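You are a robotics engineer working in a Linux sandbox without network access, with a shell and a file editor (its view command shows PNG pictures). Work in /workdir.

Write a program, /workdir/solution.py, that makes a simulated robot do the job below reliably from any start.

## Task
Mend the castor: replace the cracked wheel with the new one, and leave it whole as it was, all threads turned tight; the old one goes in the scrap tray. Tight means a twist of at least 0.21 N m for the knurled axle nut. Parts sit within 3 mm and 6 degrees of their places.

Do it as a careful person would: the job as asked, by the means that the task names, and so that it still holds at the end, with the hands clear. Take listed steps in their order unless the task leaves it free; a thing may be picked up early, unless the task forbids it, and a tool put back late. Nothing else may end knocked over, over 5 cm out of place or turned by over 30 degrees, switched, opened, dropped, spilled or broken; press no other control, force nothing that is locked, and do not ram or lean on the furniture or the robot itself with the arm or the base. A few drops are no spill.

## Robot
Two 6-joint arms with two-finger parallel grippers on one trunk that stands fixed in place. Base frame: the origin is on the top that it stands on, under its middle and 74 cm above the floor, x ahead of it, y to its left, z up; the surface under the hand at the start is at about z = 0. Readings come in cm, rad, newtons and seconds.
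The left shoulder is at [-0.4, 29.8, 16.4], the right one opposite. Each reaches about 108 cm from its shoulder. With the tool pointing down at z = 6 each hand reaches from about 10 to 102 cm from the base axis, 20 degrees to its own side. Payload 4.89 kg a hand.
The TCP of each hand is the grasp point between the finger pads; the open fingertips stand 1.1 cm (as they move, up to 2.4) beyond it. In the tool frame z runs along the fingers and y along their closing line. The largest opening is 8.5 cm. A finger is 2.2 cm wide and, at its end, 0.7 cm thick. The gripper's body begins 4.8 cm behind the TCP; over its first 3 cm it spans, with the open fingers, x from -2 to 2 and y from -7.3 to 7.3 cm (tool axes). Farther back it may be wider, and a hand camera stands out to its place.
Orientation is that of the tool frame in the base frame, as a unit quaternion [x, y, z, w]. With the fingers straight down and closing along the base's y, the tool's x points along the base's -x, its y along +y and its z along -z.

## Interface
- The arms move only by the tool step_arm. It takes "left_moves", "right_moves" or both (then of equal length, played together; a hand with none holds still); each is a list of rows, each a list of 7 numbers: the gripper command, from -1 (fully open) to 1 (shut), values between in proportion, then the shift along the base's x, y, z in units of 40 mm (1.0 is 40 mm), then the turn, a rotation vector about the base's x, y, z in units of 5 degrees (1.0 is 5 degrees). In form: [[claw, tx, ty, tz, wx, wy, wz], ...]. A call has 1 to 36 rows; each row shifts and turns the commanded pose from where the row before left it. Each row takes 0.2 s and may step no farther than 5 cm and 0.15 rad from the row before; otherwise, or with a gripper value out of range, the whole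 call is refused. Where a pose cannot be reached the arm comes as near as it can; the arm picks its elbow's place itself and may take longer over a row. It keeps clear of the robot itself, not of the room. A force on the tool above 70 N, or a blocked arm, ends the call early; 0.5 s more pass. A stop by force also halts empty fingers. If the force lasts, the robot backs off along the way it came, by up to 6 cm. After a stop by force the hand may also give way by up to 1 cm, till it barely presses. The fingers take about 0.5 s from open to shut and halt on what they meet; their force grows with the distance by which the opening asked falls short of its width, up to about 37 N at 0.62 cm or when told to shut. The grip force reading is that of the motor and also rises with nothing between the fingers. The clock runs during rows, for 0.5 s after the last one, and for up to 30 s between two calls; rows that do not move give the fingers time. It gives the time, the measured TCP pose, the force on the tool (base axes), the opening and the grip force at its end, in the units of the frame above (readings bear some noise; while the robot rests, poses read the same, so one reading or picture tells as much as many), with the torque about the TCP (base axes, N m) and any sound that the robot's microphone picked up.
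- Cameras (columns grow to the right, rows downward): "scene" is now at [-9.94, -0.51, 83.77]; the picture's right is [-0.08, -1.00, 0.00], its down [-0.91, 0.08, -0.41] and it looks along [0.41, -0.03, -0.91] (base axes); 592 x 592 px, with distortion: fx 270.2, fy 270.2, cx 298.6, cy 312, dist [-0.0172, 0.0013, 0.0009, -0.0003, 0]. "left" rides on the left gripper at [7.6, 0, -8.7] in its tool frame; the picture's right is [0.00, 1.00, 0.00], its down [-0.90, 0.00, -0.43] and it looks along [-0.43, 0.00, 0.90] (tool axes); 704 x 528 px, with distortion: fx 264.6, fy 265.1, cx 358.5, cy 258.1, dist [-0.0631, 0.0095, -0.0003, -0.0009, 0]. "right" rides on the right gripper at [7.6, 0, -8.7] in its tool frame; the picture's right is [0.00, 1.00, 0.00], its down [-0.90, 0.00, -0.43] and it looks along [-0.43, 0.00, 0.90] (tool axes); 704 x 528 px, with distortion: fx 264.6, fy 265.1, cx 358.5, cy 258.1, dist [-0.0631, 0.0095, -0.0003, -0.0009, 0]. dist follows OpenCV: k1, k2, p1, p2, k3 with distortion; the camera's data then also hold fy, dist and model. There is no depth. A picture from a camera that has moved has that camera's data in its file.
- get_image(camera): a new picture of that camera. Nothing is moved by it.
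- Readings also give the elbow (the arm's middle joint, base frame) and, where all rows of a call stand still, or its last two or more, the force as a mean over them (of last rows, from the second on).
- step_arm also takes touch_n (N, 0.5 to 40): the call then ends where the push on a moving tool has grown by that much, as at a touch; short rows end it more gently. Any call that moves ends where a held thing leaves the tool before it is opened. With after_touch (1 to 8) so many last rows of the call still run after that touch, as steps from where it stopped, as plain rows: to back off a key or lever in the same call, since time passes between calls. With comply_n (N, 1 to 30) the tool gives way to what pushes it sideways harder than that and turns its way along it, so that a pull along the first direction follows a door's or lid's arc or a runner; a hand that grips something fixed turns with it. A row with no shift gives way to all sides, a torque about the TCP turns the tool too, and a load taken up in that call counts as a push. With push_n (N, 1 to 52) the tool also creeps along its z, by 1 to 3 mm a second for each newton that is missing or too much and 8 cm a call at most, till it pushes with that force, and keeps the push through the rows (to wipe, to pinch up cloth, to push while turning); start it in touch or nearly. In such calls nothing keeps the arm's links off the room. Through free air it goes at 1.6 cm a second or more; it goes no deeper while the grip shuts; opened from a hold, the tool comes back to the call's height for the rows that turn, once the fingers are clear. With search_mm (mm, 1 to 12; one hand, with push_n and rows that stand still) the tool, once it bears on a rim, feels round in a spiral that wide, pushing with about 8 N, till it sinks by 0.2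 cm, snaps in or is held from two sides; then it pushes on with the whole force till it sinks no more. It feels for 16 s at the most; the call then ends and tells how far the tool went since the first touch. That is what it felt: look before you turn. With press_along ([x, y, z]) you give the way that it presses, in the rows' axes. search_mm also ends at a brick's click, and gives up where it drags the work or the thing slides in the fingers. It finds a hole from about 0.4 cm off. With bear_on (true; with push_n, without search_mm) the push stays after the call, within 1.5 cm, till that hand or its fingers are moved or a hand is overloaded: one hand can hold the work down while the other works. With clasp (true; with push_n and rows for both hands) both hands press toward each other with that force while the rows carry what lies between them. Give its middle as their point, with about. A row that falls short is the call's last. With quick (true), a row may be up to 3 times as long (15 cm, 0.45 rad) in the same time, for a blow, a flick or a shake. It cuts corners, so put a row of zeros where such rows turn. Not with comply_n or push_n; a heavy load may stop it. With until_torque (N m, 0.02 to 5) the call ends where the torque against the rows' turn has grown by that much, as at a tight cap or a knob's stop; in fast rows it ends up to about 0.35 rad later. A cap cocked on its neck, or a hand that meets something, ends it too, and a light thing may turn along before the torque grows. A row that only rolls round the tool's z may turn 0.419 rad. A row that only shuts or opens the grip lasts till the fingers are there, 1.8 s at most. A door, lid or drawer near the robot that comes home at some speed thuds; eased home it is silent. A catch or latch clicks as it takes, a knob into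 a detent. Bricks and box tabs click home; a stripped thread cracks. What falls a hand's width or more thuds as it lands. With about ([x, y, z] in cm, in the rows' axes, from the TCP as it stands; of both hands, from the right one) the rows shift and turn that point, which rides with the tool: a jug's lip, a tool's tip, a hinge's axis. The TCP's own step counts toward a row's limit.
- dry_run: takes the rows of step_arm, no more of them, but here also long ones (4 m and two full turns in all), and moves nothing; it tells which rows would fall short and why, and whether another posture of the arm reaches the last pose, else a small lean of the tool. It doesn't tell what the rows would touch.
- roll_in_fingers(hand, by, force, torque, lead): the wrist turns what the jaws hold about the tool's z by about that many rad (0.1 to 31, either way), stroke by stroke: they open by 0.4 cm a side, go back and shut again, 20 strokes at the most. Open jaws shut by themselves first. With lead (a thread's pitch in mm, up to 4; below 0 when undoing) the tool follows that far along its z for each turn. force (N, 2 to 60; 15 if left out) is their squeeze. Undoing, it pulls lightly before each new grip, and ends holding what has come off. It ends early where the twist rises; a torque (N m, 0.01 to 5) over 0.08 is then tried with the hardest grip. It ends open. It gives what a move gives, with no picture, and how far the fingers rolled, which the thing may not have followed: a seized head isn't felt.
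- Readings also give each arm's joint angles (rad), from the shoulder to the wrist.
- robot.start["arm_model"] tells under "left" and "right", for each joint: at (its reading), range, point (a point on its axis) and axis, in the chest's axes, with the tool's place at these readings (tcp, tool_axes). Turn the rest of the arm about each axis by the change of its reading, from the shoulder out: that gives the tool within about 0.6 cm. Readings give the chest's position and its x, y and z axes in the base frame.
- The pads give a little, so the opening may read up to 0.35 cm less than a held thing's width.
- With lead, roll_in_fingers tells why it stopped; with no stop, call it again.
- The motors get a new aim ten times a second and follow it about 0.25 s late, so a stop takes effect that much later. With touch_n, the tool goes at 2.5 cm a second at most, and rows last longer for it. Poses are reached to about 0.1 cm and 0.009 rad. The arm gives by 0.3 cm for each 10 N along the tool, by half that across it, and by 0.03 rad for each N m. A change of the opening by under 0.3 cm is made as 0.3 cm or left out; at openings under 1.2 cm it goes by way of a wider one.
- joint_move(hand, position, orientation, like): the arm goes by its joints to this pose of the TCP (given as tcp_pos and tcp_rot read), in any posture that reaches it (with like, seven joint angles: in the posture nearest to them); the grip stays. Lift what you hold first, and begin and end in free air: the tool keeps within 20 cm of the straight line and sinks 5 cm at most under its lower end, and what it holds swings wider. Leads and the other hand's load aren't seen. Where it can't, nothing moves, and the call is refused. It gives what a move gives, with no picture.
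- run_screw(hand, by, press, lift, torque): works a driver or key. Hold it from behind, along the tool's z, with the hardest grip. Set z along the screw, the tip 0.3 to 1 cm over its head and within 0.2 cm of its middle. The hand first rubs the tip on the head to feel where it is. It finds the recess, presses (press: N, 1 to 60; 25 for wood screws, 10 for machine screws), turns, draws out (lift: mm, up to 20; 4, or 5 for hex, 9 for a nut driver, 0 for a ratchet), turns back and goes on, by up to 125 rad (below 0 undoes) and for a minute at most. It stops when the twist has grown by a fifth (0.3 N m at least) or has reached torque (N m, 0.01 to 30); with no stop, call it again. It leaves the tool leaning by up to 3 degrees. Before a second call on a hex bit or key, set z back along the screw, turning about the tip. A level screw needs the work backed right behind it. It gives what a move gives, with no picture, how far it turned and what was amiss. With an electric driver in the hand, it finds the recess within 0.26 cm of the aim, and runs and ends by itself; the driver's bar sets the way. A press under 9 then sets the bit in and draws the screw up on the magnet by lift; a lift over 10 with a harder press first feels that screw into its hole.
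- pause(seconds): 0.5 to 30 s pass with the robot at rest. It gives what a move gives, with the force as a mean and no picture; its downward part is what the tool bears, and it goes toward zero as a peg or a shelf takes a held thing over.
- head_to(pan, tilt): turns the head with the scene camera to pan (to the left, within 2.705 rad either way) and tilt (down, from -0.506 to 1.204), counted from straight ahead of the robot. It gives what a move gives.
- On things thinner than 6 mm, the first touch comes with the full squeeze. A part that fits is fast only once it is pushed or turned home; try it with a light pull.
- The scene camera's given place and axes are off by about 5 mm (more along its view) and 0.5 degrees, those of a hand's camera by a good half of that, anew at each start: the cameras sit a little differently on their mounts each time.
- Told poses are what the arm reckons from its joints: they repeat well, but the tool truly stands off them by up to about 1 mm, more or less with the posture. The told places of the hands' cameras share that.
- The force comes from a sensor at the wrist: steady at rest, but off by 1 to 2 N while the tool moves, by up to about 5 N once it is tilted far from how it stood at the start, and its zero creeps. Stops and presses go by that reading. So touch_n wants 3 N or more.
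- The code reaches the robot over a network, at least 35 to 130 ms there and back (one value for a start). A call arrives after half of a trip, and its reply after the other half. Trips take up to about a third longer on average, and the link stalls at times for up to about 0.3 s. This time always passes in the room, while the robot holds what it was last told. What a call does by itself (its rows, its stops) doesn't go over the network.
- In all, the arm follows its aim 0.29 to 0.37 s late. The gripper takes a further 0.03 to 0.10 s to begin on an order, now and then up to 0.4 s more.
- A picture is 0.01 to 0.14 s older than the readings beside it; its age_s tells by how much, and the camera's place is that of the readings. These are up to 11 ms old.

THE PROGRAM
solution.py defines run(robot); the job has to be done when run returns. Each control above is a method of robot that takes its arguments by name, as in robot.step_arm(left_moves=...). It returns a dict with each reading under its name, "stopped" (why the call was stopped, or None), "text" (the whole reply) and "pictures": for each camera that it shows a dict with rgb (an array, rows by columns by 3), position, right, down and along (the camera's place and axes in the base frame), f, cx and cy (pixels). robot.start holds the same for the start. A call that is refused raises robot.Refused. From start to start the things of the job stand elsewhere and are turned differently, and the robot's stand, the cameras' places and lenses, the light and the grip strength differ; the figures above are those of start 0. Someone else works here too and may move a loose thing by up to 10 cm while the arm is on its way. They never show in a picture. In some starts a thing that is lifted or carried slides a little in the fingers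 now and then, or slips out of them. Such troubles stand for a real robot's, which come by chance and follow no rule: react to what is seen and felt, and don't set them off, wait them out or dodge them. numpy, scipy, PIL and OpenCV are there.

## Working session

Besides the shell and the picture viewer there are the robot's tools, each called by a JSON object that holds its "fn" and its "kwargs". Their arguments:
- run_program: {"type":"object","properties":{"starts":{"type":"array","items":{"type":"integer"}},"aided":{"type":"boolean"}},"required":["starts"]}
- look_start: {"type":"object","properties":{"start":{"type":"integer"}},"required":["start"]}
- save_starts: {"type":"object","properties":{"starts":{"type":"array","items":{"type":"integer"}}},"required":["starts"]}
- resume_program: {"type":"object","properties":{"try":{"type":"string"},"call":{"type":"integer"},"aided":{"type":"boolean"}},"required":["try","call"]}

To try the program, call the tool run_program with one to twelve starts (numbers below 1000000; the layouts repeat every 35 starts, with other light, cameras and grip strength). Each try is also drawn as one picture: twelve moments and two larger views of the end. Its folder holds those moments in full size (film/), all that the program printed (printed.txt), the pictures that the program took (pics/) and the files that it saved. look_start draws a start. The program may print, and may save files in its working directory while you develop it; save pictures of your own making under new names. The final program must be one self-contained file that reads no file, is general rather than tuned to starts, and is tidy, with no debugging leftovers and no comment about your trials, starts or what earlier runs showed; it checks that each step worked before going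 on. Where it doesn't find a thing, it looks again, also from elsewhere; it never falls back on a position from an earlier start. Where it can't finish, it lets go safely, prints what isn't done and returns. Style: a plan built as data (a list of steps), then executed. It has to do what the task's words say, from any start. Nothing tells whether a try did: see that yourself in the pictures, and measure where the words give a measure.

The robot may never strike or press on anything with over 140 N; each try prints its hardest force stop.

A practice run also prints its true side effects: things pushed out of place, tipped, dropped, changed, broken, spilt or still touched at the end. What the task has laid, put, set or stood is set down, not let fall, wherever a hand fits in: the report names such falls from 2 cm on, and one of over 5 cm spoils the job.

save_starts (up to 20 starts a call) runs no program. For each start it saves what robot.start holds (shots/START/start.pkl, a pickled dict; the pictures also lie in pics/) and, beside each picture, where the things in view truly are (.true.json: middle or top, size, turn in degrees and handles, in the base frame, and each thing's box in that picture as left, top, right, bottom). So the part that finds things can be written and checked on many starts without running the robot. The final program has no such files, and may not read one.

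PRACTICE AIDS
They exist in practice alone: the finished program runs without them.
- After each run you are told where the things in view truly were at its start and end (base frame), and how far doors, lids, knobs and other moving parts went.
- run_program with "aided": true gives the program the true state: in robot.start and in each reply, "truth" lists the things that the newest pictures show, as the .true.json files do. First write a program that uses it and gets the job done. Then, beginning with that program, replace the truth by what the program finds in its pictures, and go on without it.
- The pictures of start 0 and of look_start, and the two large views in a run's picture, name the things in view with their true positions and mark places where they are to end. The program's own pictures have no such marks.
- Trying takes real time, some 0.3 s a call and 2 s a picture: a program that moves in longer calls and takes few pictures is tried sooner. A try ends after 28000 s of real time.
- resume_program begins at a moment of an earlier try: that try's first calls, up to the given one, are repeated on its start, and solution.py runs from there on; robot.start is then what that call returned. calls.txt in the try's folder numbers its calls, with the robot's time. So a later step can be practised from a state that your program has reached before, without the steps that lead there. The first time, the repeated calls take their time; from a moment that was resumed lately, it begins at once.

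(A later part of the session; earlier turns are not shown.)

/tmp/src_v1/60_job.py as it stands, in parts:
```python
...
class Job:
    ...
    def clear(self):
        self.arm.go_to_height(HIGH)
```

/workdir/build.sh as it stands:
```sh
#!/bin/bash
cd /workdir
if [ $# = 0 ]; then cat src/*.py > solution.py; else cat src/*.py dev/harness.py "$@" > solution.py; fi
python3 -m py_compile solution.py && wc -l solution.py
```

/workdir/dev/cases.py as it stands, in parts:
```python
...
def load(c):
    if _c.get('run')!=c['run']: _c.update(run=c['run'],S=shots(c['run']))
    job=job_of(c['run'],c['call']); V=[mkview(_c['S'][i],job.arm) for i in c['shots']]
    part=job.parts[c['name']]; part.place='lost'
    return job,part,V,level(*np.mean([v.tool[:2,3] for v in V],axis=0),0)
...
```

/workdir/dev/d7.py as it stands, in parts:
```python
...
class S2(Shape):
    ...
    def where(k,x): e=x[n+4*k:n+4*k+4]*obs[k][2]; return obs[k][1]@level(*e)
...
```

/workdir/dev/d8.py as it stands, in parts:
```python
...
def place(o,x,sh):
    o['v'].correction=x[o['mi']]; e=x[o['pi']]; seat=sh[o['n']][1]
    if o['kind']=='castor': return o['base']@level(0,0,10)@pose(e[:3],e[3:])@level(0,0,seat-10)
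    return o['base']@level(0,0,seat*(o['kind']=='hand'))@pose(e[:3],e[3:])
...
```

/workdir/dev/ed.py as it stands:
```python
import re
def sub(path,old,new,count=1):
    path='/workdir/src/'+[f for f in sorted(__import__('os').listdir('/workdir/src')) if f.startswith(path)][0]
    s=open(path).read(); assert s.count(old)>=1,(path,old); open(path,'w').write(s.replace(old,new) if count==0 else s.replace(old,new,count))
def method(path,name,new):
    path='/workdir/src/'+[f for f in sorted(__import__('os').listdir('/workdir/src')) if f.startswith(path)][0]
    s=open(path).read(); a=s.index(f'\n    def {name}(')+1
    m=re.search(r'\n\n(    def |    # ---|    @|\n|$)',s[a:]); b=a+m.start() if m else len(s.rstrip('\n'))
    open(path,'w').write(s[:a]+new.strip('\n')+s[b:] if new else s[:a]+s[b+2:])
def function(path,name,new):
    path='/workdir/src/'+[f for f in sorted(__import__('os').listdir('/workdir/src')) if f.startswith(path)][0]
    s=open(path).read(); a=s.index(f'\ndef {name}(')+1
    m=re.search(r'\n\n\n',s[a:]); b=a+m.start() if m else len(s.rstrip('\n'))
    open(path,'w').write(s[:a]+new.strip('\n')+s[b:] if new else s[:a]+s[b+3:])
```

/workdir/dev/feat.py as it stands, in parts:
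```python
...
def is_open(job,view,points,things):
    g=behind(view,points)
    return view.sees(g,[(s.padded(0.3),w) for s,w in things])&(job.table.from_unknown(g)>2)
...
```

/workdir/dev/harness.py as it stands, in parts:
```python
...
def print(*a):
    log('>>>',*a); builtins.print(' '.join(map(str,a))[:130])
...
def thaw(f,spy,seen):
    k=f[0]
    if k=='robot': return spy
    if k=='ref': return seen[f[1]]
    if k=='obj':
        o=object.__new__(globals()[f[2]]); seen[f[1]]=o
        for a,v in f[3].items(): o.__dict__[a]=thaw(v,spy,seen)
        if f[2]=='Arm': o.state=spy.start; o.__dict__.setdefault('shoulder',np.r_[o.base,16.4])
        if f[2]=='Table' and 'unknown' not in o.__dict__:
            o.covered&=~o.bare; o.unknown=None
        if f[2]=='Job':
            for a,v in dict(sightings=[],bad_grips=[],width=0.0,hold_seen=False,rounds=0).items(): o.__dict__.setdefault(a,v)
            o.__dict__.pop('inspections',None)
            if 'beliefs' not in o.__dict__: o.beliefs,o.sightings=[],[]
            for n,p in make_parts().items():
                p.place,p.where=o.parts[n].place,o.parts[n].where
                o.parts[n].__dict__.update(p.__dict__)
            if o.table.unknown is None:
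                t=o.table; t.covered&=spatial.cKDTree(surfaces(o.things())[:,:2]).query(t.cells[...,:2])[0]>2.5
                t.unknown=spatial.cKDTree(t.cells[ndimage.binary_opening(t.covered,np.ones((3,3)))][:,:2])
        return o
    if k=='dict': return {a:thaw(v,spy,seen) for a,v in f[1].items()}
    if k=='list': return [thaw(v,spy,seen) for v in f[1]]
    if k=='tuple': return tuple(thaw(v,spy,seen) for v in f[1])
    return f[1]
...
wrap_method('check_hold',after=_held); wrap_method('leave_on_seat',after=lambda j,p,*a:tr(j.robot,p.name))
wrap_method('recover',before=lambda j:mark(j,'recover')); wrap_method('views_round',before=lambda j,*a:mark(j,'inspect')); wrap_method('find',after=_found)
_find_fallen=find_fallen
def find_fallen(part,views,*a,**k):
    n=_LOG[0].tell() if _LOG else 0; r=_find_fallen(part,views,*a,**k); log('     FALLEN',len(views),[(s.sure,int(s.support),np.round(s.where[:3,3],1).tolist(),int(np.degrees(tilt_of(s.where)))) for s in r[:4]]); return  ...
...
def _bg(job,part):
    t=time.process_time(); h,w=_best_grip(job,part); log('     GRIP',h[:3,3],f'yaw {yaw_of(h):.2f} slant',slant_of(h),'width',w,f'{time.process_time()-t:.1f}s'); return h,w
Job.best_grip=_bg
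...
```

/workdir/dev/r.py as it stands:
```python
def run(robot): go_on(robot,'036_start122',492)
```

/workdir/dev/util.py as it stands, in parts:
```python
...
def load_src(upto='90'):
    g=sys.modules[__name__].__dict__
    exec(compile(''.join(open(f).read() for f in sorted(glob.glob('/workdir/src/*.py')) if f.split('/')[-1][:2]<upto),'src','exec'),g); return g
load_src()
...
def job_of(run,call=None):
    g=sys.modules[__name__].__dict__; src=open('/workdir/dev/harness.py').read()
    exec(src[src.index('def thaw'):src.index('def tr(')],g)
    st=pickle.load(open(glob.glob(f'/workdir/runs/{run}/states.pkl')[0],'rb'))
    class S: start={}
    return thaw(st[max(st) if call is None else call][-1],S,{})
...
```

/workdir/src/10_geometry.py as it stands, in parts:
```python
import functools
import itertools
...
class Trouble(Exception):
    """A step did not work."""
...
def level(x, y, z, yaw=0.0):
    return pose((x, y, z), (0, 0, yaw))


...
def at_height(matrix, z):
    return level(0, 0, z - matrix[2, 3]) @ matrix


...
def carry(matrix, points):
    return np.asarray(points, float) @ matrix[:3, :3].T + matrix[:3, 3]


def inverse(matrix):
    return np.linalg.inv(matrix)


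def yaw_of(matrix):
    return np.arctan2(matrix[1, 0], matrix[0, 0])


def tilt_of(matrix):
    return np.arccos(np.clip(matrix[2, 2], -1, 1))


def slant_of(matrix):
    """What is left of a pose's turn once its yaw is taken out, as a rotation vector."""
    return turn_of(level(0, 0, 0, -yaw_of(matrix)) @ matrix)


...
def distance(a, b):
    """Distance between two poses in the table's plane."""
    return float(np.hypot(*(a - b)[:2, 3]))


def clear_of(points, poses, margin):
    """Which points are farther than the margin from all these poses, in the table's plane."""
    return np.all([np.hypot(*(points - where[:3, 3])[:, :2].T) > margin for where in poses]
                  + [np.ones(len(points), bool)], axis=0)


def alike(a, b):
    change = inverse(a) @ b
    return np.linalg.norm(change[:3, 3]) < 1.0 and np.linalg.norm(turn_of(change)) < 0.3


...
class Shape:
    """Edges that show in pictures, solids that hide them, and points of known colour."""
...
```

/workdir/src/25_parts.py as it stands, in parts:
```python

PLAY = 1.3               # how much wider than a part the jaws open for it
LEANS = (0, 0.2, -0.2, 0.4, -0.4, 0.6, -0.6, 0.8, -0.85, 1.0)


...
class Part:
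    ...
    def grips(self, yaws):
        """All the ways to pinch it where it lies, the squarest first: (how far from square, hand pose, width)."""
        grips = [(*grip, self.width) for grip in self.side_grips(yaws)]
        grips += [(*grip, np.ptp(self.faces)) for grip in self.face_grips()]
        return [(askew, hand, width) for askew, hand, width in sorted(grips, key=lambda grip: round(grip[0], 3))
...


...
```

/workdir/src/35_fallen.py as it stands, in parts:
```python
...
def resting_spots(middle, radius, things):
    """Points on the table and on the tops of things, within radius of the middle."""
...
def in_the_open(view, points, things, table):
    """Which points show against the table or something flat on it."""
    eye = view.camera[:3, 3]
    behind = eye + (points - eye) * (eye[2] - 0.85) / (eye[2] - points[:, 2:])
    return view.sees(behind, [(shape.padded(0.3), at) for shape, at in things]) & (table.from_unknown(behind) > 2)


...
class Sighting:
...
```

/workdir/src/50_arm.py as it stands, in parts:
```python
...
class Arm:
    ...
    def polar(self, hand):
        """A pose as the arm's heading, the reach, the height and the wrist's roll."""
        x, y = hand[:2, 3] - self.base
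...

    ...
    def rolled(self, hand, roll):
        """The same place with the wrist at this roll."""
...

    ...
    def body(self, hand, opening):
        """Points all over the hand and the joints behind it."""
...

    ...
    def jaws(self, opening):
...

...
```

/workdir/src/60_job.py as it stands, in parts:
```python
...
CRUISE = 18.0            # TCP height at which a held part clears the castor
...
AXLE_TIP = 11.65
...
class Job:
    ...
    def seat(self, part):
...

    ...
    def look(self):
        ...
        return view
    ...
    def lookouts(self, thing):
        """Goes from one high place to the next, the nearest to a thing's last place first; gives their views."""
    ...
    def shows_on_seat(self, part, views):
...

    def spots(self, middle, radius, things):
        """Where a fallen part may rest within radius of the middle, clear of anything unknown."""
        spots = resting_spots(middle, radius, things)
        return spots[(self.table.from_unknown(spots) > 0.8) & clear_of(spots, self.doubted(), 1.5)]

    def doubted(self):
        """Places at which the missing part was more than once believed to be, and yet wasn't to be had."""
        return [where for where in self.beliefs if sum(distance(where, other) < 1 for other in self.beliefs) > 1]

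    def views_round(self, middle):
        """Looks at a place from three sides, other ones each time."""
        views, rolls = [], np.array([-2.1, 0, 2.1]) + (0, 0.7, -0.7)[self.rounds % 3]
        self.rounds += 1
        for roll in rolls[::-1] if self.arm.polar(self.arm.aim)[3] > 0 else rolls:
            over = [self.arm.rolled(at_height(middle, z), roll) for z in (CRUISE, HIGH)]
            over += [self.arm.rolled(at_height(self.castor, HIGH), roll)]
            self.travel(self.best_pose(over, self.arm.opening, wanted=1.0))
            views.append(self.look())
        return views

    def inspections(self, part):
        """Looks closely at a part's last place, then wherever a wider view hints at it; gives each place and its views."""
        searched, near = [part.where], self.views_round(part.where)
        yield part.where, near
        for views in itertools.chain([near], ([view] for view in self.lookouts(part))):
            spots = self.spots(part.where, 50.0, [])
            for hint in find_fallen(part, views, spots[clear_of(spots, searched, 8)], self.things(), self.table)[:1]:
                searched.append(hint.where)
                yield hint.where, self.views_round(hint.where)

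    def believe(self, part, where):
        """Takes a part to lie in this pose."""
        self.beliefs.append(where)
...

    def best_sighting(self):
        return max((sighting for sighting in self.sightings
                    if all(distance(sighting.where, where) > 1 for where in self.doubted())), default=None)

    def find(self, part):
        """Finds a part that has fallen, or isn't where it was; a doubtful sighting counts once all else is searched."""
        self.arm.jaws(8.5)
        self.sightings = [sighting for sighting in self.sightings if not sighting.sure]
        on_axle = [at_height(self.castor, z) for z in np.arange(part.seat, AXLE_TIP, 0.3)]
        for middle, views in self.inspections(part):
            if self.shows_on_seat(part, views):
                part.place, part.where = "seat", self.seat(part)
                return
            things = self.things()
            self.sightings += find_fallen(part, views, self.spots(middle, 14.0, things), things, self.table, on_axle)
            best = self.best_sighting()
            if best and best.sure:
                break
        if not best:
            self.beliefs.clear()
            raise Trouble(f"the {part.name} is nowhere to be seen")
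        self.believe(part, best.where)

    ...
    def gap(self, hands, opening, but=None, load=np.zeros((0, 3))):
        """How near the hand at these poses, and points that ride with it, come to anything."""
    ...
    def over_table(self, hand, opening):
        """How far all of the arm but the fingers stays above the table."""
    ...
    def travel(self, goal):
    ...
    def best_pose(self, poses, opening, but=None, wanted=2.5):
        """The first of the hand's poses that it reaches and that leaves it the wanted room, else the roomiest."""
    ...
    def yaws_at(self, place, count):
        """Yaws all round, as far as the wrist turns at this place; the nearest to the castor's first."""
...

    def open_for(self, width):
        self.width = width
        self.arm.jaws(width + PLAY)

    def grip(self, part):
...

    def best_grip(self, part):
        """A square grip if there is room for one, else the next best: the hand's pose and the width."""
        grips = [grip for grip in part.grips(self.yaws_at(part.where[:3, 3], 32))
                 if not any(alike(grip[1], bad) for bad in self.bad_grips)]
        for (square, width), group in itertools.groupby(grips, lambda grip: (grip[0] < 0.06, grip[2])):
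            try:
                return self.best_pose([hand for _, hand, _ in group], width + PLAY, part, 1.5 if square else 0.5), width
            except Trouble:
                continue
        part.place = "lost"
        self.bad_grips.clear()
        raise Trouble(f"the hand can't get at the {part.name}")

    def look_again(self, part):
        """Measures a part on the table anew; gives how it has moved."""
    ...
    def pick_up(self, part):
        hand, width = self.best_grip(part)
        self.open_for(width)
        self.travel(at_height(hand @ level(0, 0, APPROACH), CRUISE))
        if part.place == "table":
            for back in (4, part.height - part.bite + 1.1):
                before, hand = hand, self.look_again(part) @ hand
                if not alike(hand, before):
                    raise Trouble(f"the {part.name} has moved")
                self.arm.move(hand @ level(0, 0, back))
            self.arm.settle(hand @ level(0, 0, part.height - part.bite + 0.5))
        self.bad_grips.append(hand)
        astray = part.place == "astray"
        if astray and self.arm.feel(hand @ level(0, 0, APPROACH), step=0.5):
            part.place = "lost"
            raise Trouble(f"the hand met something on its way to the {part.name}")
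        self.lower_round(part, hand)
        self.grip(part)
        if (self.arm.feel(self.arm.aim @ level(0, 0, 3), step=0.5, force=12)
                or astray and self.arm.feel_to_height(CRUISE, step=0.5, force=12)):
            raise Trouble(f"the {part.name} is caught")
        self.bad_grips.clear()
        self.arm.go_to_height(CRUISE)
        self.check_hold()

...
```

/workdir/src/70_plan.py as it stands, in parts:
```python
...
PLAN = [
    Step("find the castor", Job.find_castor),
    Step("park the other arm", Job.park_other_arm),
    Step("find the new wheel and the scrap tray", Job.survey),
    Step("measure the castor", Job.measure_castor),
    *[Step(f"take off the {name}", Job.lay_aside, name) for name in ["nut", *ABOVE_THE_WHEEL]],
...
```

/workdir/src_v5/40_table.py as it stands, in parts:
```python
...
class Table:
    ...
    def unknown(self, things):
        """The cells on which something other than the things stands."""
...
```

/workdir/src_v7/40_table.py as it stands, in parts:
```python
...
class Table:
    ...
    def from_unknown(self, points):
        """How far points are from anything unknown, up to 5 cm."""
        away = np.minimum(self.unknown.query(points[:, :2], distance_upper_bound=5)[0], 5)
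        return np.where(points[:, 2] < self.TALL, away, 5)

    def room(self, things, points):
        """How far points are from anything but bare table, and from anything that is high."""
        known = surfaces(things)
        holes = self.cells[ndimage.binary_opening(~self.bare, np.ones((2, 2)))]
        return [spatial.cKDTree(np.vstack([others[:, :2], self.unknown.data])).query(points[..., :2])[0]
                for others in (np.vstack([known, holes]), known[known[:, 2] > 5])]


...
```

```bash
cd /workdir && cat dev/cases.py dev/ev.py; cat shots/9/pics/*scene*.true.json | head -80; ls runs/037_start114
```

```text
import sys,re,os; sys.path.insert(0,'/workdir/dev')
import util; from util import *
def cases(pattern='0[23]*'):
    out=[]
    for d in sorted(glob.glob(f'/workdir/runs/{pattern}')):
        run=os.path.basename(d)
        if run<'026' or not os.path.exists(d+'/log.txt') or not os.path.exists(d+'/states.pkl'): continue
        shotsq=[];state=None
        for l in open(d+'/log.txt'):
            m=re.match(r'STATE inspect after call (\d+)',l)
            if m: state=int(m[1])
            m=re.search(r'image (left|right) \(shot (\d+)\)',l)
            if m: shotsq.append(int(m[2]))
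            m=re.match(r'>>> inspect ([a-z ]+?) (table|astray|lost|seat|axle|hand) .* true \(\[(.*)\], (\d+)\)',l)
            if m and state is not None: out.append(dict(run=run,call=state,shots=shotsq[-3:],name=m[1],said=m[2],true=np.array(eval(m[3])),tilt=int(m[4])))
    return out
_c={}
def load(c):
    if _c.get('run')!=c['run']: _c.update(run=c['run'],S=shots(c['run']))
    job=job_of(c['run'],c['call']); V=[mkview(_c['S'][i],job.arm) for i in c['shots']]
    part=job.parts[c['name']]; part.place='lost'
    return job,part,V,level(*np.mean([v.tool[:2,3] for v in V],axis=0),0)
def centre(part,w): return carry(w,(part.shape.surface.min(0)+part.shape.surface.max(0))/2)
if __name__=='__main__':
    C=cases(); print(len(C))
    import collections
    print(collections.Counter((c['run'],c['name'],c['tilt']) for c in C))
import sys; sys.path.insert(0,'/workdir/dev')
from cases import *
k=int(sys.argv[1]); C=cases('0[23][0-689]*'); C=[c for i,c in enumerate(C) if not (c['run']=='033_start103' and i%4)]
for i,c in enumerate(C):
    if (i*2>=len(C))!=k: continue
    job,part,V,mid=load(c); things=job.things(); d=np.hypot(*(mid[:2,3]-c['true'][:2])); t=time.process_time()
    if d>14 and i%2: continue
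    on_axle = [at_height(job.castor, z) for z in np.arange(part.seat, AXLE_TIP, 0.3)]
    seat=job.shows_on_seat(part,V); r=find_fallen(part,V,job.spots(mid,14.0,things),things,job.table,on_axle)
    err=np.linalg.norm(centre(part,r[0].where)-c['true']) if r else -1
    good=r and r[0].sure and 0<=err<0.35 and (not seat or c['said']=='seat')
    if not good and (r or d<14): print(c['run'],c['name'],c['tilt'],f'd{d:.0f} seat {seat}',r and (r[0].sure,int(r[0].support),np.round(r[0].where[:3,3],1).tolist(),int(np.degrees(tilt_of(r[0].where)))),f'err {err:.2f} {time.process_time()-t:.0f}s',flush=True)
print('done')
{"time_s": 0.0, "things": [{"name": "new wheel", "centre": [48.1, -19.2, 1.4], "size": [10.0, 10.0, 2.8], "yaw": -50.0, "tilt": 0, "foot_top_z": [0.0, 2.8], "box": [339, 239, 366, 263]}, {"name": "brake block", "centre": [29.1, -14.7, 6.0], "size": [4.2, 11.5, 2.0], "yaw": -45.0, "tilt": 0, "foot_top_z": [4.9, 7.0]}, {"name": "outer wheel", "centre": [28.3, -15.6, 7.7], "size": [10.0, 10.0, 2.8], "yaw": -45.0, "tilt": 0, "foot_top_z": [6.2, 9.1], "box": [332, 276, 364, 306]}, {"name": "thread guard", "centre": [28.3, -15.6, 8.8], "size": [4.8, 4.6, 1.0], "yaw": -45.0, "tilt": 0, "foot_top_z": [8.3, 9.3], "box": [341, 288, 357, 297]}, {"name": "fork plate", "centre": [31.0, -12.8, 10.2], "size": [3.6, 11.3, 1.6], "yaw": -45.0, "tilt": 0, "foot_top_z": [9.4, 11.0], "box": [323, 265, 358, 295]}, {"name": "knurled axle nut", "centre": [28.3, -15.6, 11.4], "size": [3.0, 2.9, 1.6], "yaw": -45.0, "tilt": 0, "foot_top_z": [10.6, 12.2], "box": [346, 280, 356, 291]}, {"name": "cracked wheel", "centre": [28.3, -15.6, 4.3], "size": [10.0, 10.0, 2.8], "yaw": -45.0, "tilt": 0, "foot_top_z": [2.9, 5.7], "box": [331, 289, 361, 310]}, {"name": "scrap tray", "top": [8.1, 13.1, 0.4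], "size": [15.2, 15.2], "yaw": -45.0}, {"name": "leaflet", "centre": [50.7, 7.7, 13.3], "size": [42.0, 19.3, 26.5], "yaw": -44.0, "tilt": 0, "foot_top_z": [0.0, 26.5], "box": [205, 151, 336, 297]}]}calls.txt
film
film.png
log.txt
pics
printed.txt
shots.pkl
solution.py
states.pkl
```

```bash
cd /workdir && grep -v -E "align|colours|search" runs/037_start114/log.txt | cut -c1-200 | awk 'NR<=140'
```

```text
STATE recover after call 123
STATE STEP 5 take off the washer after call 124
  #125 t198 r2  [45.08, -32.0, 18.0] y0.784 t0.004 F [0.6, 0.9, 0.5] Tz 0.0 o 8.52  
STATE inspect after call 125
  #127 t202 r12  [45.05, -32.02, 17.99] y2.013 t0.006 F [0.7, 0.5, -0.4] Tz 0.01 o 8.52  
  #129 image right (shot 0)
  #131 t207 r18  [45.04, -32.0, 18.02] y-0.080 t0.006 F [0.7, 0.4, 0.2] Tz -0.01 o 8.52  
  #133 image right (shot 1)
  #135 t213 r18  [44.97, -31.99, 17.97] y-2.183 t0.002 F [1.0, 0.4, 0.4] Tz 0.0 o 8.52  
  #137 image right (shot 2)
     FALLEN 3 []
     FALLEN 3 [(True, 72, [37.0, -16.1, 1.1], 86), (True, 68, [36.5, -16.3, 1.1], 93), (True, 65, [37.1, -16.3, 1.3], 89), (True, 65, [36.7, -16.5, 1.3], 90)]
STATE inspect after call 137
  #139 t234 r14  [36.95, -16.06, 18.0] y-1.036 t0.006 F [1.1, 0.1, -0.1] Tz 0.02 o 8.52  
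  #141 image right (shot 3)
  #143 t240 r18  [36.96, -16.04, 17.97] y1.065 t0.006 F [1.0, 0.0, 0.2] Tz 0.0 o 8.52  
  #145 image right (shot 4)
  #147 t245 r18  [36.98, -16.09, 18.03] y-3.120 t0.007 F [1.0, 0.5, -0.1] Tz -0.01 o 8.52  
  #149 image right (shot 5)
     FALLEN 3 [(True, 93, [36.5, -15.9, 1.3], 89), (True, 92, [37.0, -15.7, 1.3], 90), (True, 80, [36.5, -15.9, 1.2], 89), (True, 79, [37.0, -15.7, 1.2], 90)]
     TRUTH thick washer [36.7, -15.8, 1.3] yaw 109.0 tilt 90 [-0.5, 3.1]
>>> inspect washer astray [ 36.7 -15.8   1.3] 90 true ([36.7, -15.8, 1.3], 90)
     GRIP [ 37.1   -16.84    3.195] yaw -1.22 slant [ 0.  1. -0.] width 0.48 1.8s
  #151 t259 r2  [36.98, -16.09, 18.03] y-3.124 t0.007 F [1.5, 0.7, -0.2] Tz -0.01 o 1.76  
  #152 t267 r34  [38.59, -20.84, 18.0] y-1.212 t1.002 F [4.4, -1.4, 0.6] Tz 0.43 o 1.76  
  #153 t272 r25 {'touch_n': 4.0} [38.51, -20.86, 5.98] y-1.209 t1.000 F [5.0, -1.2, 0.6] Tz 0.5 o 1.76  
  #154 t280 r36 {'touch_n': 4.0} [37.49, -17.97, 4.26] y-1.209 t1.000 F [4.4, -1.7, 0.8] Tz 0.4 o 1.76  
  #155 t285 r19 {'touch_n': 4.0} [36.92, -16.42, 3.24] y-1.209 t1.000 F [4.8, -1.7, 0.5] Tz 0.47 o 1.76  
  #156 t286 r2  [36.92, -16.42, 3.25] y-1.209 t1.000 F [4.8, -1.7, 0.7] Tz 0.48 o 0.48  
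  #157 t288 r7 {'touch_n': 12} [37.76, -18.81, 4.86] y-1.209 t1.000 F [4.4, -1.3, 0.2] Tz 0.41 o 0.48  
  #158 t295 r27 {'touch_n': 12} [37.71, -18.81, 18.37] y-1.209 t1.000 F [4.2, -1.0, 0.7] Tz 0.41 o 0.0  ['heard: thud']
  #159 t295 r1  [37.71, -18.81, 18.36] y-1.209 t1.000 F [4.4, -1.1, 0.6] Tz 0.44 o 0.0 the held thing left the tool; the comman 
>>> Trouble in the step 'take off the washer': stopped in row 1 (right hand): the held thing left the tool; the commanded pose is now the measured one
STATE recover after call 159
  #161 t298 r2  [37.71, -18.81, 18.36] y-1.209 t1.000 F [4.6, -1.3, 0.4] Tz 0.44 o 8.52  
STATE inspect after call 161
  #163 t303 r18  [37.37, -18.25, 18.04] y-2.499 t0.000 F [0.9, 0.5, 0.1] Tz 0.0 o 8.52  
  #165 image right (shot 6)
  #167 t308 r18  [37.37, -18.25, 18.0] y-0.401 t0.004 F [1.9, 0.6, 0.3] Tz 0.0 o 8.52  
  #169 image right (shot 7)
  #171 t314 r18  [37.35, -18.24, 17.98] y1.700 t0.004 F [1.0, 0.2, 0.4] Tz 0.0 o 8.52  
  #173 image right (shot 8)
     FALLEN 3 [(True, 157, [35.3, -13.1, 0.8], 6), (True, 156, [35.3, -13.1, 0.8], 4), (True, 155, [35.3, -13.1, 0.8], 7), (True, 153, [35.2, -13.1, 1.0], 22)]
     TRUTH thick washer [35.3, -13.1, 1.1] yaw 97.0 tilt 0 [0.8, 1.3]
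>>> inspect washer astray [ 35.3 -13.1   1.1] 7 true ([35.3, -13.1, 1.1], 0)
>>> Trouble in the step 'take off the washer': the hand can't get at the washer
STATE recover after call 173
  #175 t348 r2  [37.35, -18.24, 17.99] y1.698 t0.004 F [1.6, 0.2, 0.3] Tz 0.0 o 8.52  
STATE inspect after call 175
  #177 t350 r8  [35.28, -13.06, 17.98] y2.549 t0.006 F [1.3, 0.3, 0.5] Tz 0.0 o 8.52  
  #179 image right (shot 9)
  #181 t356 r18  [35.3, -13.06, 17.97] y0.450 t0.006 F [1.2, 0.8, 0.2] Tz 0.01 o 8.52  
  #183 image right (shot 10)
  #185 t362 r18  [35.29, -13.05, 17.98] y-1.644 t0.007 F [0.6, 0.9, 0.5] Tz -0.01 o 8.52  
  #187 image right (shot 11)
     FALLEN 3 [(True, 123, [35.4, -13.1, 0.5], 0), (True, 116, [35.3, -13.1, 0.8], 3), (True, 115, [35.3, -13.1, 0.8], 5), (True, 114, [35.5, -13.1, 1.0], 22)]
     TRUTH thick washer [35.3, -13.1, 1.1] yaw 97.0 tilt 0 [0.8, 1.3]
>>> inspect washer astray [ 35.4 -13.1   0.8] 0 true ([35.3, -13.1, 1.1], 0)
>>> Trouble in the step 'take off the washer': the hand can't get at the washer
STATE recover after call 187
  #189 t395 r2  [35.29, -13.05, 17.97] y-1.643 t0.007 F [0.5, 0.8, 0.5] Tz 0.0 o 8.52  
STATE inspect after call 189
  #191 t398 r6  [35.37, -13.17, 18.04] y-0.954 t0.002 F [1.4, 1.1, 0.9] Tz -0.01 o 8.52  
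  #193 image right (shot 12)
  #195 t403 r18  [35.36, -13.16, 18.09] y1.145 t0.002 F [1.2, 0.4, 0.7] Tz -0.01 o 8.52  
  #197 image right (shot 13)
  #199 t409 r18  [35.35, -13.14, 18.01] y-3.042 t0.004 F [1.6, 0.5, 0.2] Tz 0.0 o 8.52  
  #201 image right (shot 14)
     FALLEN 3 []
     FALLEN 3 []
  #203 t444 r27  [28.65, -15.38, 32.12] y0.474 t0.006 F [1.2, 0.0, -0.2] Tz -0.01 o 8.52  
  #205 image right (shot 15)
     FALLEN 1 [(False, 46, [45.6, -1.7, 1.1], 54), (False, 45, [53.0, -8.7, 1.1], 54), (False, 30, [36.6, 25.2, 1.0], 42), (False, 29, [46.3, -15.1, 1.4], 98)]
STATE inspect after call 205
  #207 t457 r26  [45.56, -1.74, 32.08] y-2.242 t0.002 F [0.9, 0.6, 0.1] Tz 0.0 o 8.52  
  #209 image right (shot 16)
  #211 t463 r18  [45.53, -1.76, 32.06] y-0.146 t0.006 F [2.1, 0.2, 0.5] Tz -0.01 o 8.52  
  #213 image right (shot 17)
  #215 t469 r18  [45.6, -1.75, 32.07] y1.953 t0.006 F [1.0, 0.3, 0.2] Tz -0.01 o 8.52  
  #217 image right (shot 18)
     FALLEN 3 [(False, 52, [46.1, -14.3, 1.1], 66)]
  #219 t481 r6  [28.61, -15.4, 32.06] y2.067 t0.002 F [1.6, 0.8, 0.6] Tz -0.01 o 8.52  
  #221 image right (shot 19)
     FALLEN 1 [(True, 24, [11.6, -38.8, 1.0], 58), (True, 16, [11.6, -38.8, 1.1], 54), (True, 15, [10.4, -37.2, 1.1], 54), (False, 38, [33.7, 9.8, 1.1], 58)]
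STATE inspect after call 221
  #222 dry right hand would fall short: row 9, 10, 11 (row 9: the arm would meet the robot's body; short by 2.6 cm and 0.122 rad; no clear posture reaches the last pose from here; it does with the too
  #224 t490 r4  [28.27, -15.62, 32.06] y2.570 t0.006 F [1.3, 0.7, 0.1] Tz -0.02 o 8.52  
  #226 image right (shot 20)
  #227 dry right hand would fall short: row 12, 13, 14, 15 (row 12: the arm would meet the robot's body; short by 1.8 cm and 0.297 rad; no clear posture reaches the last pose from here; it does with t
  #229 t496 r18  [28.25, -15.62, 32.08] y0.472 t0.004 F [1.4, 0.8, 0.4] Tz 0.0 o 8.52  
  #231 image right (shot 21)
  #232 dry right hand would fall short: row 12, 13, 14, 15 (row 12: the arm would meet the robot's body; short by 1.6 cm and 0.279 rad; no clear posture reaches the last pose from here; it does with t
  #234 t502 r18  [28.24, -15.63, 32.09] y-1.629 t0.002 F [1.2, 0.3, 0.8] Tz -0.02 o 8.52  
  #236 image right (shot 22)
     FALLEN 3 [(False, 50, [11.0, -38.0, 1.1], 54), (False, 49, [11.2, -38.7, 1.1], 54), (False, 41, [11.3, -38.8, 1.0], 54), (False, 40, [11.6, -38.9, 1.1], 54)]
  #238 t512 r4  [28.65, -15.44, 32.09] y-1.127 t0.002 F [0.6, 0.2, 0.2] Tz 0.01 o 8.52  
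  #240 image right (shot 23)
     FALLEN 1 [(True, 14, [72.3, -9.9, 1.3], 90), (False, 54, [67.4, -7.1, 1.1], 54), (False, 48, [67.3, -7.0, 1.1], 52), (False, 47, [67.8, -7.5, 1.1], 54)]
STATE inspect after call 240
  #242 t522 r12  [72.21, -9.95, 32.08] y-1.129 t0.002 F [0.8, 0.4, 0.1] Tz 0.0 o 8.52  
  #244 image right (shot 24)
  #246 t528 r18  [72.21, -9.95, 32.06] y0.965 t0.007 F [1.4, 0.3, 0.4] Tz -0.01 o 8.52  
  #248 image right (shot 25)
  #250 t534 r18  [72.21, -9.95, 32.09] y3.066 t0.002 F [1.5, 0.2, 0.4] Tz -0.01 o 8.52  
  #252 image right (shot 26)
     FALLEN 3 []
  #254 t545 r20  [28.62, -15.4, 32.02] y-3.014 t0.002 F [1.7, 0.7, 0.5] Tz -0.01 o 8.52  
  #256 image right (shot 27)
     FALLEN 1 [(True, 40, [37.4, 28.6, 1.1], 54), (True, 29, [37.5, 28.5, 1.0], 59), (True, 21, [39.8, 29.0, 1.1], 54), (True, 18, [39.7, 29.2, 1.1], 53)]
STATE inspect after call 256
  #258 t556 r15  [37.31, 28.53, 32.07] y2.377 t0.004 F [1.2, 0.2, 0.0] Tz 0.03 o 8.52  
  #260 image right (shot 28)
  #262 t562 r18  [37.32, 28.51, 32.11] y0.275 t0.004 F [1.4, 0.9, -0.2] Tz -0.01 o 8.52  
  #264 image right (shot 29)
  #266 t568 r18  [37.02, 28.57, 32.1] y-1.799 t0.029 F [-8.5, -1.6, -1.4] Tz 0.79 o 8.52  
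  #268 image right (shot 30)
     FALLEN 3 [(False, 90, [37.4, 24.5, 1.3], 80)]
  #270 t582 r34  [10.6, 3.69, 32.1] y1.175 t0.003 F [1.3, 0.9, -0.5] Tz 0.01 o 8.52  
  #272 image right (shot 31)
     FALLEN 1 [(False, 50, [45.1, -15.0, 1.1], 54), (False, 50, [45.1, -15.0, 1.1], 54), (False, 46, [29.7, 15.5, 1.3], 90), (False, 46, [29.4, 15.9, 1.3], 89)]
STATE inspect after call 272
  #274 t596 r32  [44.97, -15.03, 18.03] y-1.782 t0.004 F [1.3, 0.8, -0.1] Tz -0.01 o 8.52  
  #276 image right (shot 32)
  #278 t602 r18  [44.95, -15.01, 17.99] y0.321 t0.007 F [1.2, 0.4, 0.3] Tz 0.02 o 8.52  
  #280 image right (shot 33)
  #282 t607 r18  [44.95, -15.05, 17.98] y2.418 t0.002 F [1.1, 0.8, 0.3] Tz 0.01 o 8.52  
  #284 image right (shot 34)
     FALLEN 3 [(False, 65, [48.1, -19.1, 2.7], 0)]
  #286 t623 r12  [10.58, 3.64, 32.07] y-2.310 t0.002 F [1.1, 0.6, 0.4] Tz 0.01 o 8.52  
  #288 image right (shot 35)
     FALLEN 1 [(False, 48, [54.9, -9.9, 1.2], 71), (False, 48, [55.2, -9.5, 1.4], 108), (False, 48, [30.1, 14.3, 1.4], 108), (False, 14, [23.5, -14.6, 1.5], 98)]
STATE inspect after call 288
  #290 t634 r18  [54.85, -9.95, 32.03] y-3.136 t0.004 F [1.0, 0.9, 0.2] Tz -0.01 o 8.52  
  #292 image right (shot 36)
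  #294 t640 r18  [54.83, -9.93, 32.0] y1.047 t0.004 F [0.8, 0.7, 0.5] Tz 0.0 o 8.52  
  #296 image right (shot 37)
  #298 t645 r18  [54.82, -9.92, 31.99] y-1.050 t0.002 F [1.1, 0.5, 0.4] Tz -0.01 o 8.52  
  #300 image right (shot 38)
     FALLEN 3 [(False, 152, [48.1, -2.4, 1.3], 89), (False, 150, [47.7, -2.7, 1.3], 90), (False, 82, [48.1, -19.3, 3.2], 22), (False, 82, [48.1, -19.2, 2.7], 0)]
  #302 t659 r11  [51.78, -38.87, 32.04] y-0.224 t0.006 F [1.2, 1.0, 0.2] Tz 0.0 o 8.52  
```

View /workdir/start0/pics/000_scene.png

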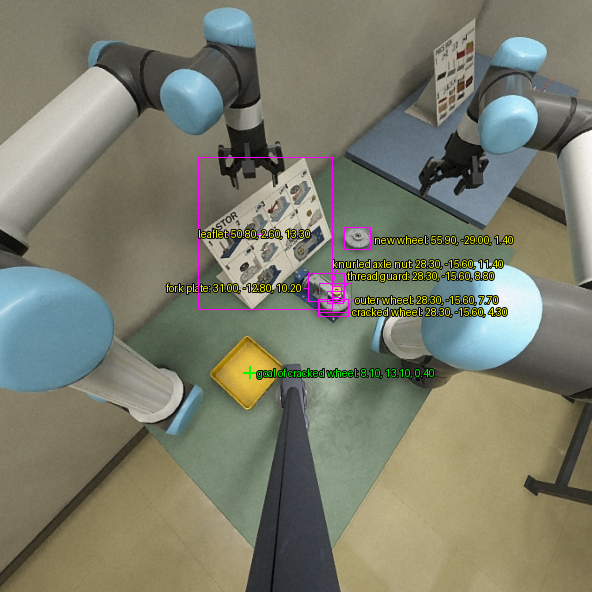

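```bash
cd /workdir && cp -r src src_v8 && cat > /tmp/g1.py <<'EOF'
import sys,os; sys.path.insert(0,'/workdir/dev')
import util; from util import *
Arm.reaches=lambda s,p:True
seen=set()
for d in sorted(glob.glob('/workdir/runs/03[0-6]*')):
    run=os.path.basename(d)
    if not os.path.exists(d+'/states.pkl'): continue
    st=pickle.load(open(d+'/states.pkl','rb'))
    out=[]
    for call,(i,what,f) in st.items():
        if what.startswith('STEP') and ('fit the' in what or 'screw on' in what):
            job=job_of(run,call); name=PLAN[i].part; part=job.parts[name]
            if part.place!='table': continue
            job.arm.state={job.arm.side+'_opening':5.0}
            try: h,w=job.best_grip(part)
            except Trouble as e: out.append(f'{name}:X'); continue
            way=[h@level(0,0,b) for b in (5,2.5,0.3)]; way+=[at_height(way[0],z) for z in np.arange(CRUISE,way[0][2,3],-3.0)]
            pts=np.vstack([job.arm.body(x,w+PLAY) for x in way]); u=job.table.from_unknown(pts).min()
            if u<2.5: out.append(f'{name}:{u:.2f}')
    print(run,out,flush=True)
EOF
python3 /tmp/g1.py
```

```text
030_start3 []
031_start100 ['fork plate:2.20']
031_start101 []
031_start102 []
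031_start103 []
031_start104 []
031_start105 []
031_start106 []
031_start107 []
031_start108 []
031_start109 []
031_start110 []
031_start111 []
032_start101 []
032_start102 []
032_start121 []
033_start103 []
033_start104 []
033_start105 ['outer wheel:0.60']
033_start106 []
033_start107 ['fork plate:1.31']
033_start108 ['washer:2.18']
033_start109 ['outer wheel:0.96']
033_start110 []
033_start111 ['thread guard:1.66']
033_start112 []
036_start103 []
036_start112 ['brake block:1.61']
036_start113 []
036_start114 []
036_start116 ['outer wheel:2.27']
036_start117 ['washer:0.56']
036_start118 []
036_start119 ['outer wheel:1.76']
036_start120 []
036_start122 ['fork plate:0.94']
036_start123 ['brake block:0.54', 'outer wheel:1.89']
036_start124 []
```

```bash
cd /workdir && ls -d src* && diff -r src src_v8 && echo same; cat > /tmp/g2.py <<'EOF'
import sys,os; sys.path.insert(0,'/workdir/dev')
import util; from util import *
job=job_of('037_start114',173+0); 
st=pickle.load(open('/workdir/runs/037_start114/states.pkl','rb')); print([(c,w) for c,(i,w,f) in st.items()][:10])
part=job.parts['washer']; part.place='astray'; print(carry(inverse(job.castor),part.where[:3,3]),tilt_of(part.where))
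def signed(shape,points):
    least=np.inf
    for low,high,is_round in shape.solids:
        if high[2]+0.05>points[:,2].min():
            off,half=np.abs(points-(low+high)/2),(high-low)/2
            if is_round: off[:,0],off[:,1]=np.hypot(off[:,0],off[:,1]),0
            b=off-half; least=min(least,(np.linalg.norm(np.maximum(b,0),axis=1)+np.minimum(b.max(axis=1),0)).min())
    return least
Shape.gap=signed
for play in (1.3,0.8,0.5):
    R=[]
    for a,h,w in part.grips(job.yaws_at(part.where[:3,3],32)):
        if job.over_table(h,w+play)<0.5: continue
        way=[h@level(0,0,b) for b in (5,2.5,0.3)]
        R.append((job.gap(way,w+play,part),yaw_of(inverse(job.castor)@h),slant_of(h)[1]))
    R.sort(reverse=True); print(play,np.round(R[:5],2).tolist())
EOF
python3 /tmp/g2.py
```

```text
src
src_v5
src_v6
src_v7
src_v8
same
[(123, 'recover'), (124, 'STEP 5 take off the washer'), (125, 'inspect'), (137, 'inspect'), (159, 'recover'), (161, 'inspect'), (173, 'recover'), (175, 'inspect'), (187, 'recover'), (189, 'inspect')]
[ 6.707 -3.207  0.824] 0.12028861608687519
1.3 [[-0.13, -1.69, 1.0], [-0.23, -1.37, 1.0], [-0.25, -1.77, 1.0], [-0.25, -1.57, 1.0], [-0.3, -1.96, 1.0]]
0.8 [[-0.0, -1.57, 1.0], [-0.03, -1.69, 1.0], [-0.14, -1.37, 1.0], [-0.19, -1.57, 0.8], [-0.21, -1.77, 1.0]]
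0.5 [[0.17, -1.57, 1.0], [0.12, -1.69, 1.0], [-0.12, -1.37, 1.0], [-0.12, -1.57, 0.8], [-0.13, -1.77, 1.0]]
```

```bash
cd /workdir && cat > /tmp/e.py <<'EOF'
import sys; sys.path.insert(0,'/workdir/dev')
from ed import *
sub('25' if False else '20','PLAY = 1.3 ','PLAY = 1.3 ') if False else None
import glob
for f in glob.glob('/workdir/src/*.py'):
    s=open(f).read()
    if 'PLAY = 1.3' in s:
        s=s.replace("PLAY = 1.3               # how much wider than a part the jaws open for it\n","PLAY = 1.3               # how much wider than a part the jaws open for it\nNARROW = 0.5             # the same where there is little room\n"); open(f,'w').write(s)
sub('40','''        """How far points are from anything unknown, up to 5 cm."""
        away = np.minimum(self.unknown.query(points[:, :2], distance_upper_bound=5)[0], 5)
''','''        """How far points are from anything unknown, up to 5 cm; below zero inside it."""
        away = np.minimum(self.unknown.query(points[:, :2], distance_upper_bound=6)[0] - 0.4, 5)
''')
sub('40','''    def room(self''','''    def is_open(self, points):
        """Which points are over table that has been seen bare all round them."""
        cells = np.clip(np.round(points[:, :2] - self.cells[0, 0, :2]).astype(int), 0, np.array(self.bare.shape) - 1)
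        return ndimage.binary_erosion(self.bare, iterations=2)[tuple(cells.T)]

    def room(self''')
sub('35','(table.from_unknown(behind) > 2)','(table.from_unknown(behind) > 1.6)')
method('60','spots','''
    def spots(self, middle, radius, things):
        """Where a fallen part may rest within radius of the middle, but for where it has been sought in vain."""
        spots, in_vain = resting_spots(middle, radius, things), [at for at in self.beliefs if self.tries_at(at) > 1]
        return spots[(self.table.from_unknown(spots) > 0.4) & clear_of(spots, in_vain, 1.5)]

    def tries_at(self, where):
        """How often the missing part has been believed to be at this place."""
        return sum(distance(where, other) < 1 for other in self.beliefs)

    def credit(self, sighting):
        """Whether a sighting is still sure, and its weight."""
        tries = self.tries_at(sighting.where)
        return sighting.sure and tries < 2, sighting.support / (1 + tries)
''')
method('60','doubted','')
method('60','best_sighting','')
method('60','views_round','''
    def views_round(self, middle):
        """Looks at a place from three sides, other ones each time; from nearer the castor if room is short."""
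        views, rolls = [], np.array([-2.1, 0, 2.1]) + (0, 0.7, -0.7)[self.rounds % 3]
        places = np.linspace(middle[:2, 3], self.castor[:2, 3], int(distance(middle, self.castor) / 4) + 2)
        self.rounds += 1
        for roll in rolls[::-1] if self.arm.polar(self.arm.aim)[3] > 0 else rolls:
            over = (self.arm.rolled(level(*place, CRUISE), roll) for place in places)
            self.travel(self.best_pose(over, self.arm.opening, wanted=2.0))
            views.append(self.look())
        return views
''')
method('60','inspections','''
    def inspections(self, part):
        """Looks closely at a part's last place, then wherever a wider view hints at it: the places and their views."""
        searched, near = [part.where], self.views_round(part.where)
        yield part.where, near
        for views in itertools.chain([near], ([view] for view in self.lookouts(part))):
            spots = self.spots(part.where, 50.0, [])
            spots = spots[clear_of(spots, searched, 8) & self.table.is_open(spots)]
            for hint in find_fallen(part, views, spots, self.things(), self.table)[:1]:
                searched.append(hint.where)
                yield hint.where, self.views_round(hint.where)
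''')
method('60','find','''
    def find(self, part):
        """Finds a part that has fallen, or isn't where it was; a doubtful sighting counts once all else is searched."""
        self.arm.jaws(8.5)
        self.sightings = [Sighting(False, old.support, old.where) for old in self.sightings]
        on_axle = [at_height(self.castor, z) for z in np.arange(part.seat, AXLE_TIP, 0.3)]
        for middle, views in self.inspections(part):
            if self.shows_on_seat(part, views):
                part.place, part.where = "seat", self.seat(part)
                return
            things = self.things()
            self.sightings += find_fallen(part, views, self.spots(middle, 14.0, things), things, self.table, on_axle)
            if any(self.credit(sighting)[0] for sighting in self.sightings):
                break
        if not self.sightings:
            raise Trouble(f"the {part.name} is nowhere to be seen")
        self.believe(part, max(self.sightings, key=self.credit).where)
''')
method('60','open_for','''
    def open_for(self, width, play=PLAY):
        self.width = width
        self.arm.jaws(width + play)
''')
method('60','best_grip','''
    def best_grip(self, part):
        """A square grip if there is room for one, else the next best: the hand's pose, the width and the play."""
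        grips = [grip for grip in part.grips(self.yaws_at(part.where[:3, 3], 32))
                 if not any(alike(grip[1], bad) for bad in self.bad_grips)]
        for play in (PLAY, NARROW):
            for (square, width), group in itertools.groupby(grips, lambda grip: (grip[0] < 0.06, grip[2])):
                with contextlib.suppress(Trouble):
                    hands = [hand for _, hand, _ in group]
                    return self.best_pose(hands, width + play, part, 1.5 if square else 0.5), width, play
        part.place = "lost"
        self.bad_grips.clear()
        raise Trouble(f"the hand can't get at the {part.name}")
''')
sub('60','''        hand, width = self.best_grip(part)
        self.open_for(width)
''','''        hand, width, play = self.best_grip(part)
        self.open_for(width, play)
''')
sub('10','import functools','import contextlib\nimport functools')
EOF
python3 /tmp/e.py && sed -i 's/h,w=_best_grip(job,part); log/h,w,p=_best_grip(job,part); log/; s/'"'"'width'"'"',w,f/'"'"'width'"'"',w,p,f/; s/s'"'"'); return h,w$/s'"'"'); return h,w,p/' dev/harness.py && grep -n "_bg\|_best_grip" dev/harness.py && grep -n "doubted\|best_sighting" src/*.py; echo "def run(robot): go_on(robot,'037_start114',173,5)" > dev/r.py; ./build.sh dev/r.py
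```

```text
110:_best_grip=Job.best_grip
111:def _bg(job,part):
112:    t=time.process_time(); h,w,p=_best_grip(job,part); log('     GRIP',h[:3,3],f'yaw {yaw_of(h):.2f} slant',slant_of(h),'width',w,p,f'{time.process_time()-t:.1f}s'); return h,w,p
113:Job.best_grip=_bg
1881 solution.py
```

{"fn": "resume_program", "kwargs": {"try": "037_start114", "call": 173, "aided": true}}

```text
start 114: the program ran to its end; ended at 375 s after 27 calls; force stops 0; side effects: none; picture: runs/039_start114/film.png
truly, at the start (base frame, cm): new wheel middle [48.1, -19.2, 1.4], turned -50.0 degrees; brake block middle [29.1, -14.7, 6.0], turned -45.0 degrees; outer wheel middle [28.3, -15.6, 7.7], turned -45.0 degrees; thread guard middle [28.3, -15.6, 8.8], turned -45.0 degrees; fork plate middle [31.0, -12.8, 10.2], turned -45.0 degrees; thick washer middle [28.3, -15.6, 10.4], turned -45.0 degrees; knurled axle nut middle [28.3, -15.6, 11.4], turned -45.0 degrees; cracked wheel middle [28.3, -15.6, 4.3], turned -45.0 degrees; scrap tray top [8.1, 13.1, 0.4], turned -45.0 degrees; leaflet middle [50.7, 7.7, 13.3], turned -44.0 degrees
truly, at the end (base frame, cm): new wheel middle [48.1, -19.2, 1.4], turned -50.0 degrees; brake block middle [29.1, -14.7, 6.0], turned -45.0 degrees; outer wheel middle [28.3, -15.6, 7.7], turned -45.0 degrees; thread guard middle [28.3, -15.6, 8.8], turned -45.0 degrees; fork plate middle [31.0, -12.8, 10.2], turned -45.0 degrees; thick washer middle [44.5, -32.7, 0.3], turned 45.0 degrees; knurled axle nut middle [37.0, -34.1, 0.8], turned 43.0 degrees; cracked wheel middle [28.3, -15.6, 4.3], turned -45.0 degrees; scrap tray top [8.1, 13.1, 0.4], turned -45.0 degrees; leaflet middle [50.7, 7.7, 13.3], turned -44.0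 degrees
inspect washer table [ 44.6 -32.7   0.2] 0 true ([44.5, -32.7, 0.3], 0)
```

```bash
cd /workdir && grep -v -E "align|colours|search|FALLEN" runs/039_start114/log.txt | cut -c1-170 | head -50; ./build.sh dev/none.py
```

```text
STATE recover after call 174
STATE STEP 5 take off the washer after call 175
  #176 t320 r2  [37.4, -18.23, 17.97] y1.698 t0.008 F [1.3, 0.3, -0.1] Tz 0.0 o 8.48  
STATE inspect after call 176
  #178 t322 r8  [35.28, -13.07, 18.04] y2.549 t0.003 F [0.6, 0.6, 0.7] Tz 0.0 o 8.48  
  #180 image right (shot 0)
  #182 t328 r18  [35.28, -13.08, 18.0] y0.450 t0.002 F [1.3, -0.2, 1.0] Tz 0.0 o 8.48  
  #184 image right (shot 1)
  #186 t334 r18  [35.29, -13.08, 18.01] y-1.644 t0.002 F [1.0, 0.3, 0.9] Tz -0.03 o 8.48  
  #188 image right (shot 2)
STATE inspect after call 188
  #190 t362 r8  [44.48, -32.63, 18.01] y-1.501 t0.002 F [1.5, 1.3, 0.6] Tz 0.01 o 8.48  
  #192 image right (shot 3)
  #194 t368 r18  [44.53, -32.58, 17.99] y0.603 t0.002 F [0.9, 0.7, 0.6] Tz 0.0 o 8.48  
  #196 image right (shot 4)
  #198 t373 r18  [44.52, -32.58, 18.02] y2.696 t0.004 F [1.0, 0.3, 0.8] Tz 0.0 o 8.48  
  #200 image right (shot 5)
     TRUTH thick washer [44.5, -32.7, 0.3] yaw 45.0 tilt 0 [0.0, 0.5]
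>>> inspect washer table [ 44.6 -32.7   0.2] 0 true ([44.5, -32.7, 0.3], 0)
     TRUTH new wheel [48.1, -19.2, 1.4] yaw -50.0 tilt 0 [0.0, 2.8]
     TRUTH brake block [29.1, -14.7, 6.0] yaw -45.0 tilt 0 [4.9, 7.0]
     TRUTH outer wheel [28.3, -15.6, 7.7] yaw -45.0 tilt 0 [6.2, 9.1]
     TRUTH thread guard [28.3, -15.6, 8.8] yaw -45.0 tilt 0 [8.3, 9.3]
     TRUTH fork plate [31.0, -12.8, 10.2] yaw -45.0 tilt 0 [9.4, 11.0]
     TRUTH thick washer [44.5, -32.7, 0.3] yaw 45.0 tilt 0 [0.0, 0.5]
     TRUTH knurled axle nut [37.0, -34.1, 0.8] yaw 43.0 tilt 0 [0.0, 1.6]
     TRUTH cracked wheel [28.3, -15.6, 4.3] yaw -45.0 tilt 0 [2.9, 5.7]
     TRUTH scrap tray [8.1, 13.1, 0.4] yaw -45.0 tilt None None
     TRUTH leaflet [50.7, 7.7, 13.3] yaw -44.0 tilt 0 [0.0, 26.5]
1881 solution.py
```

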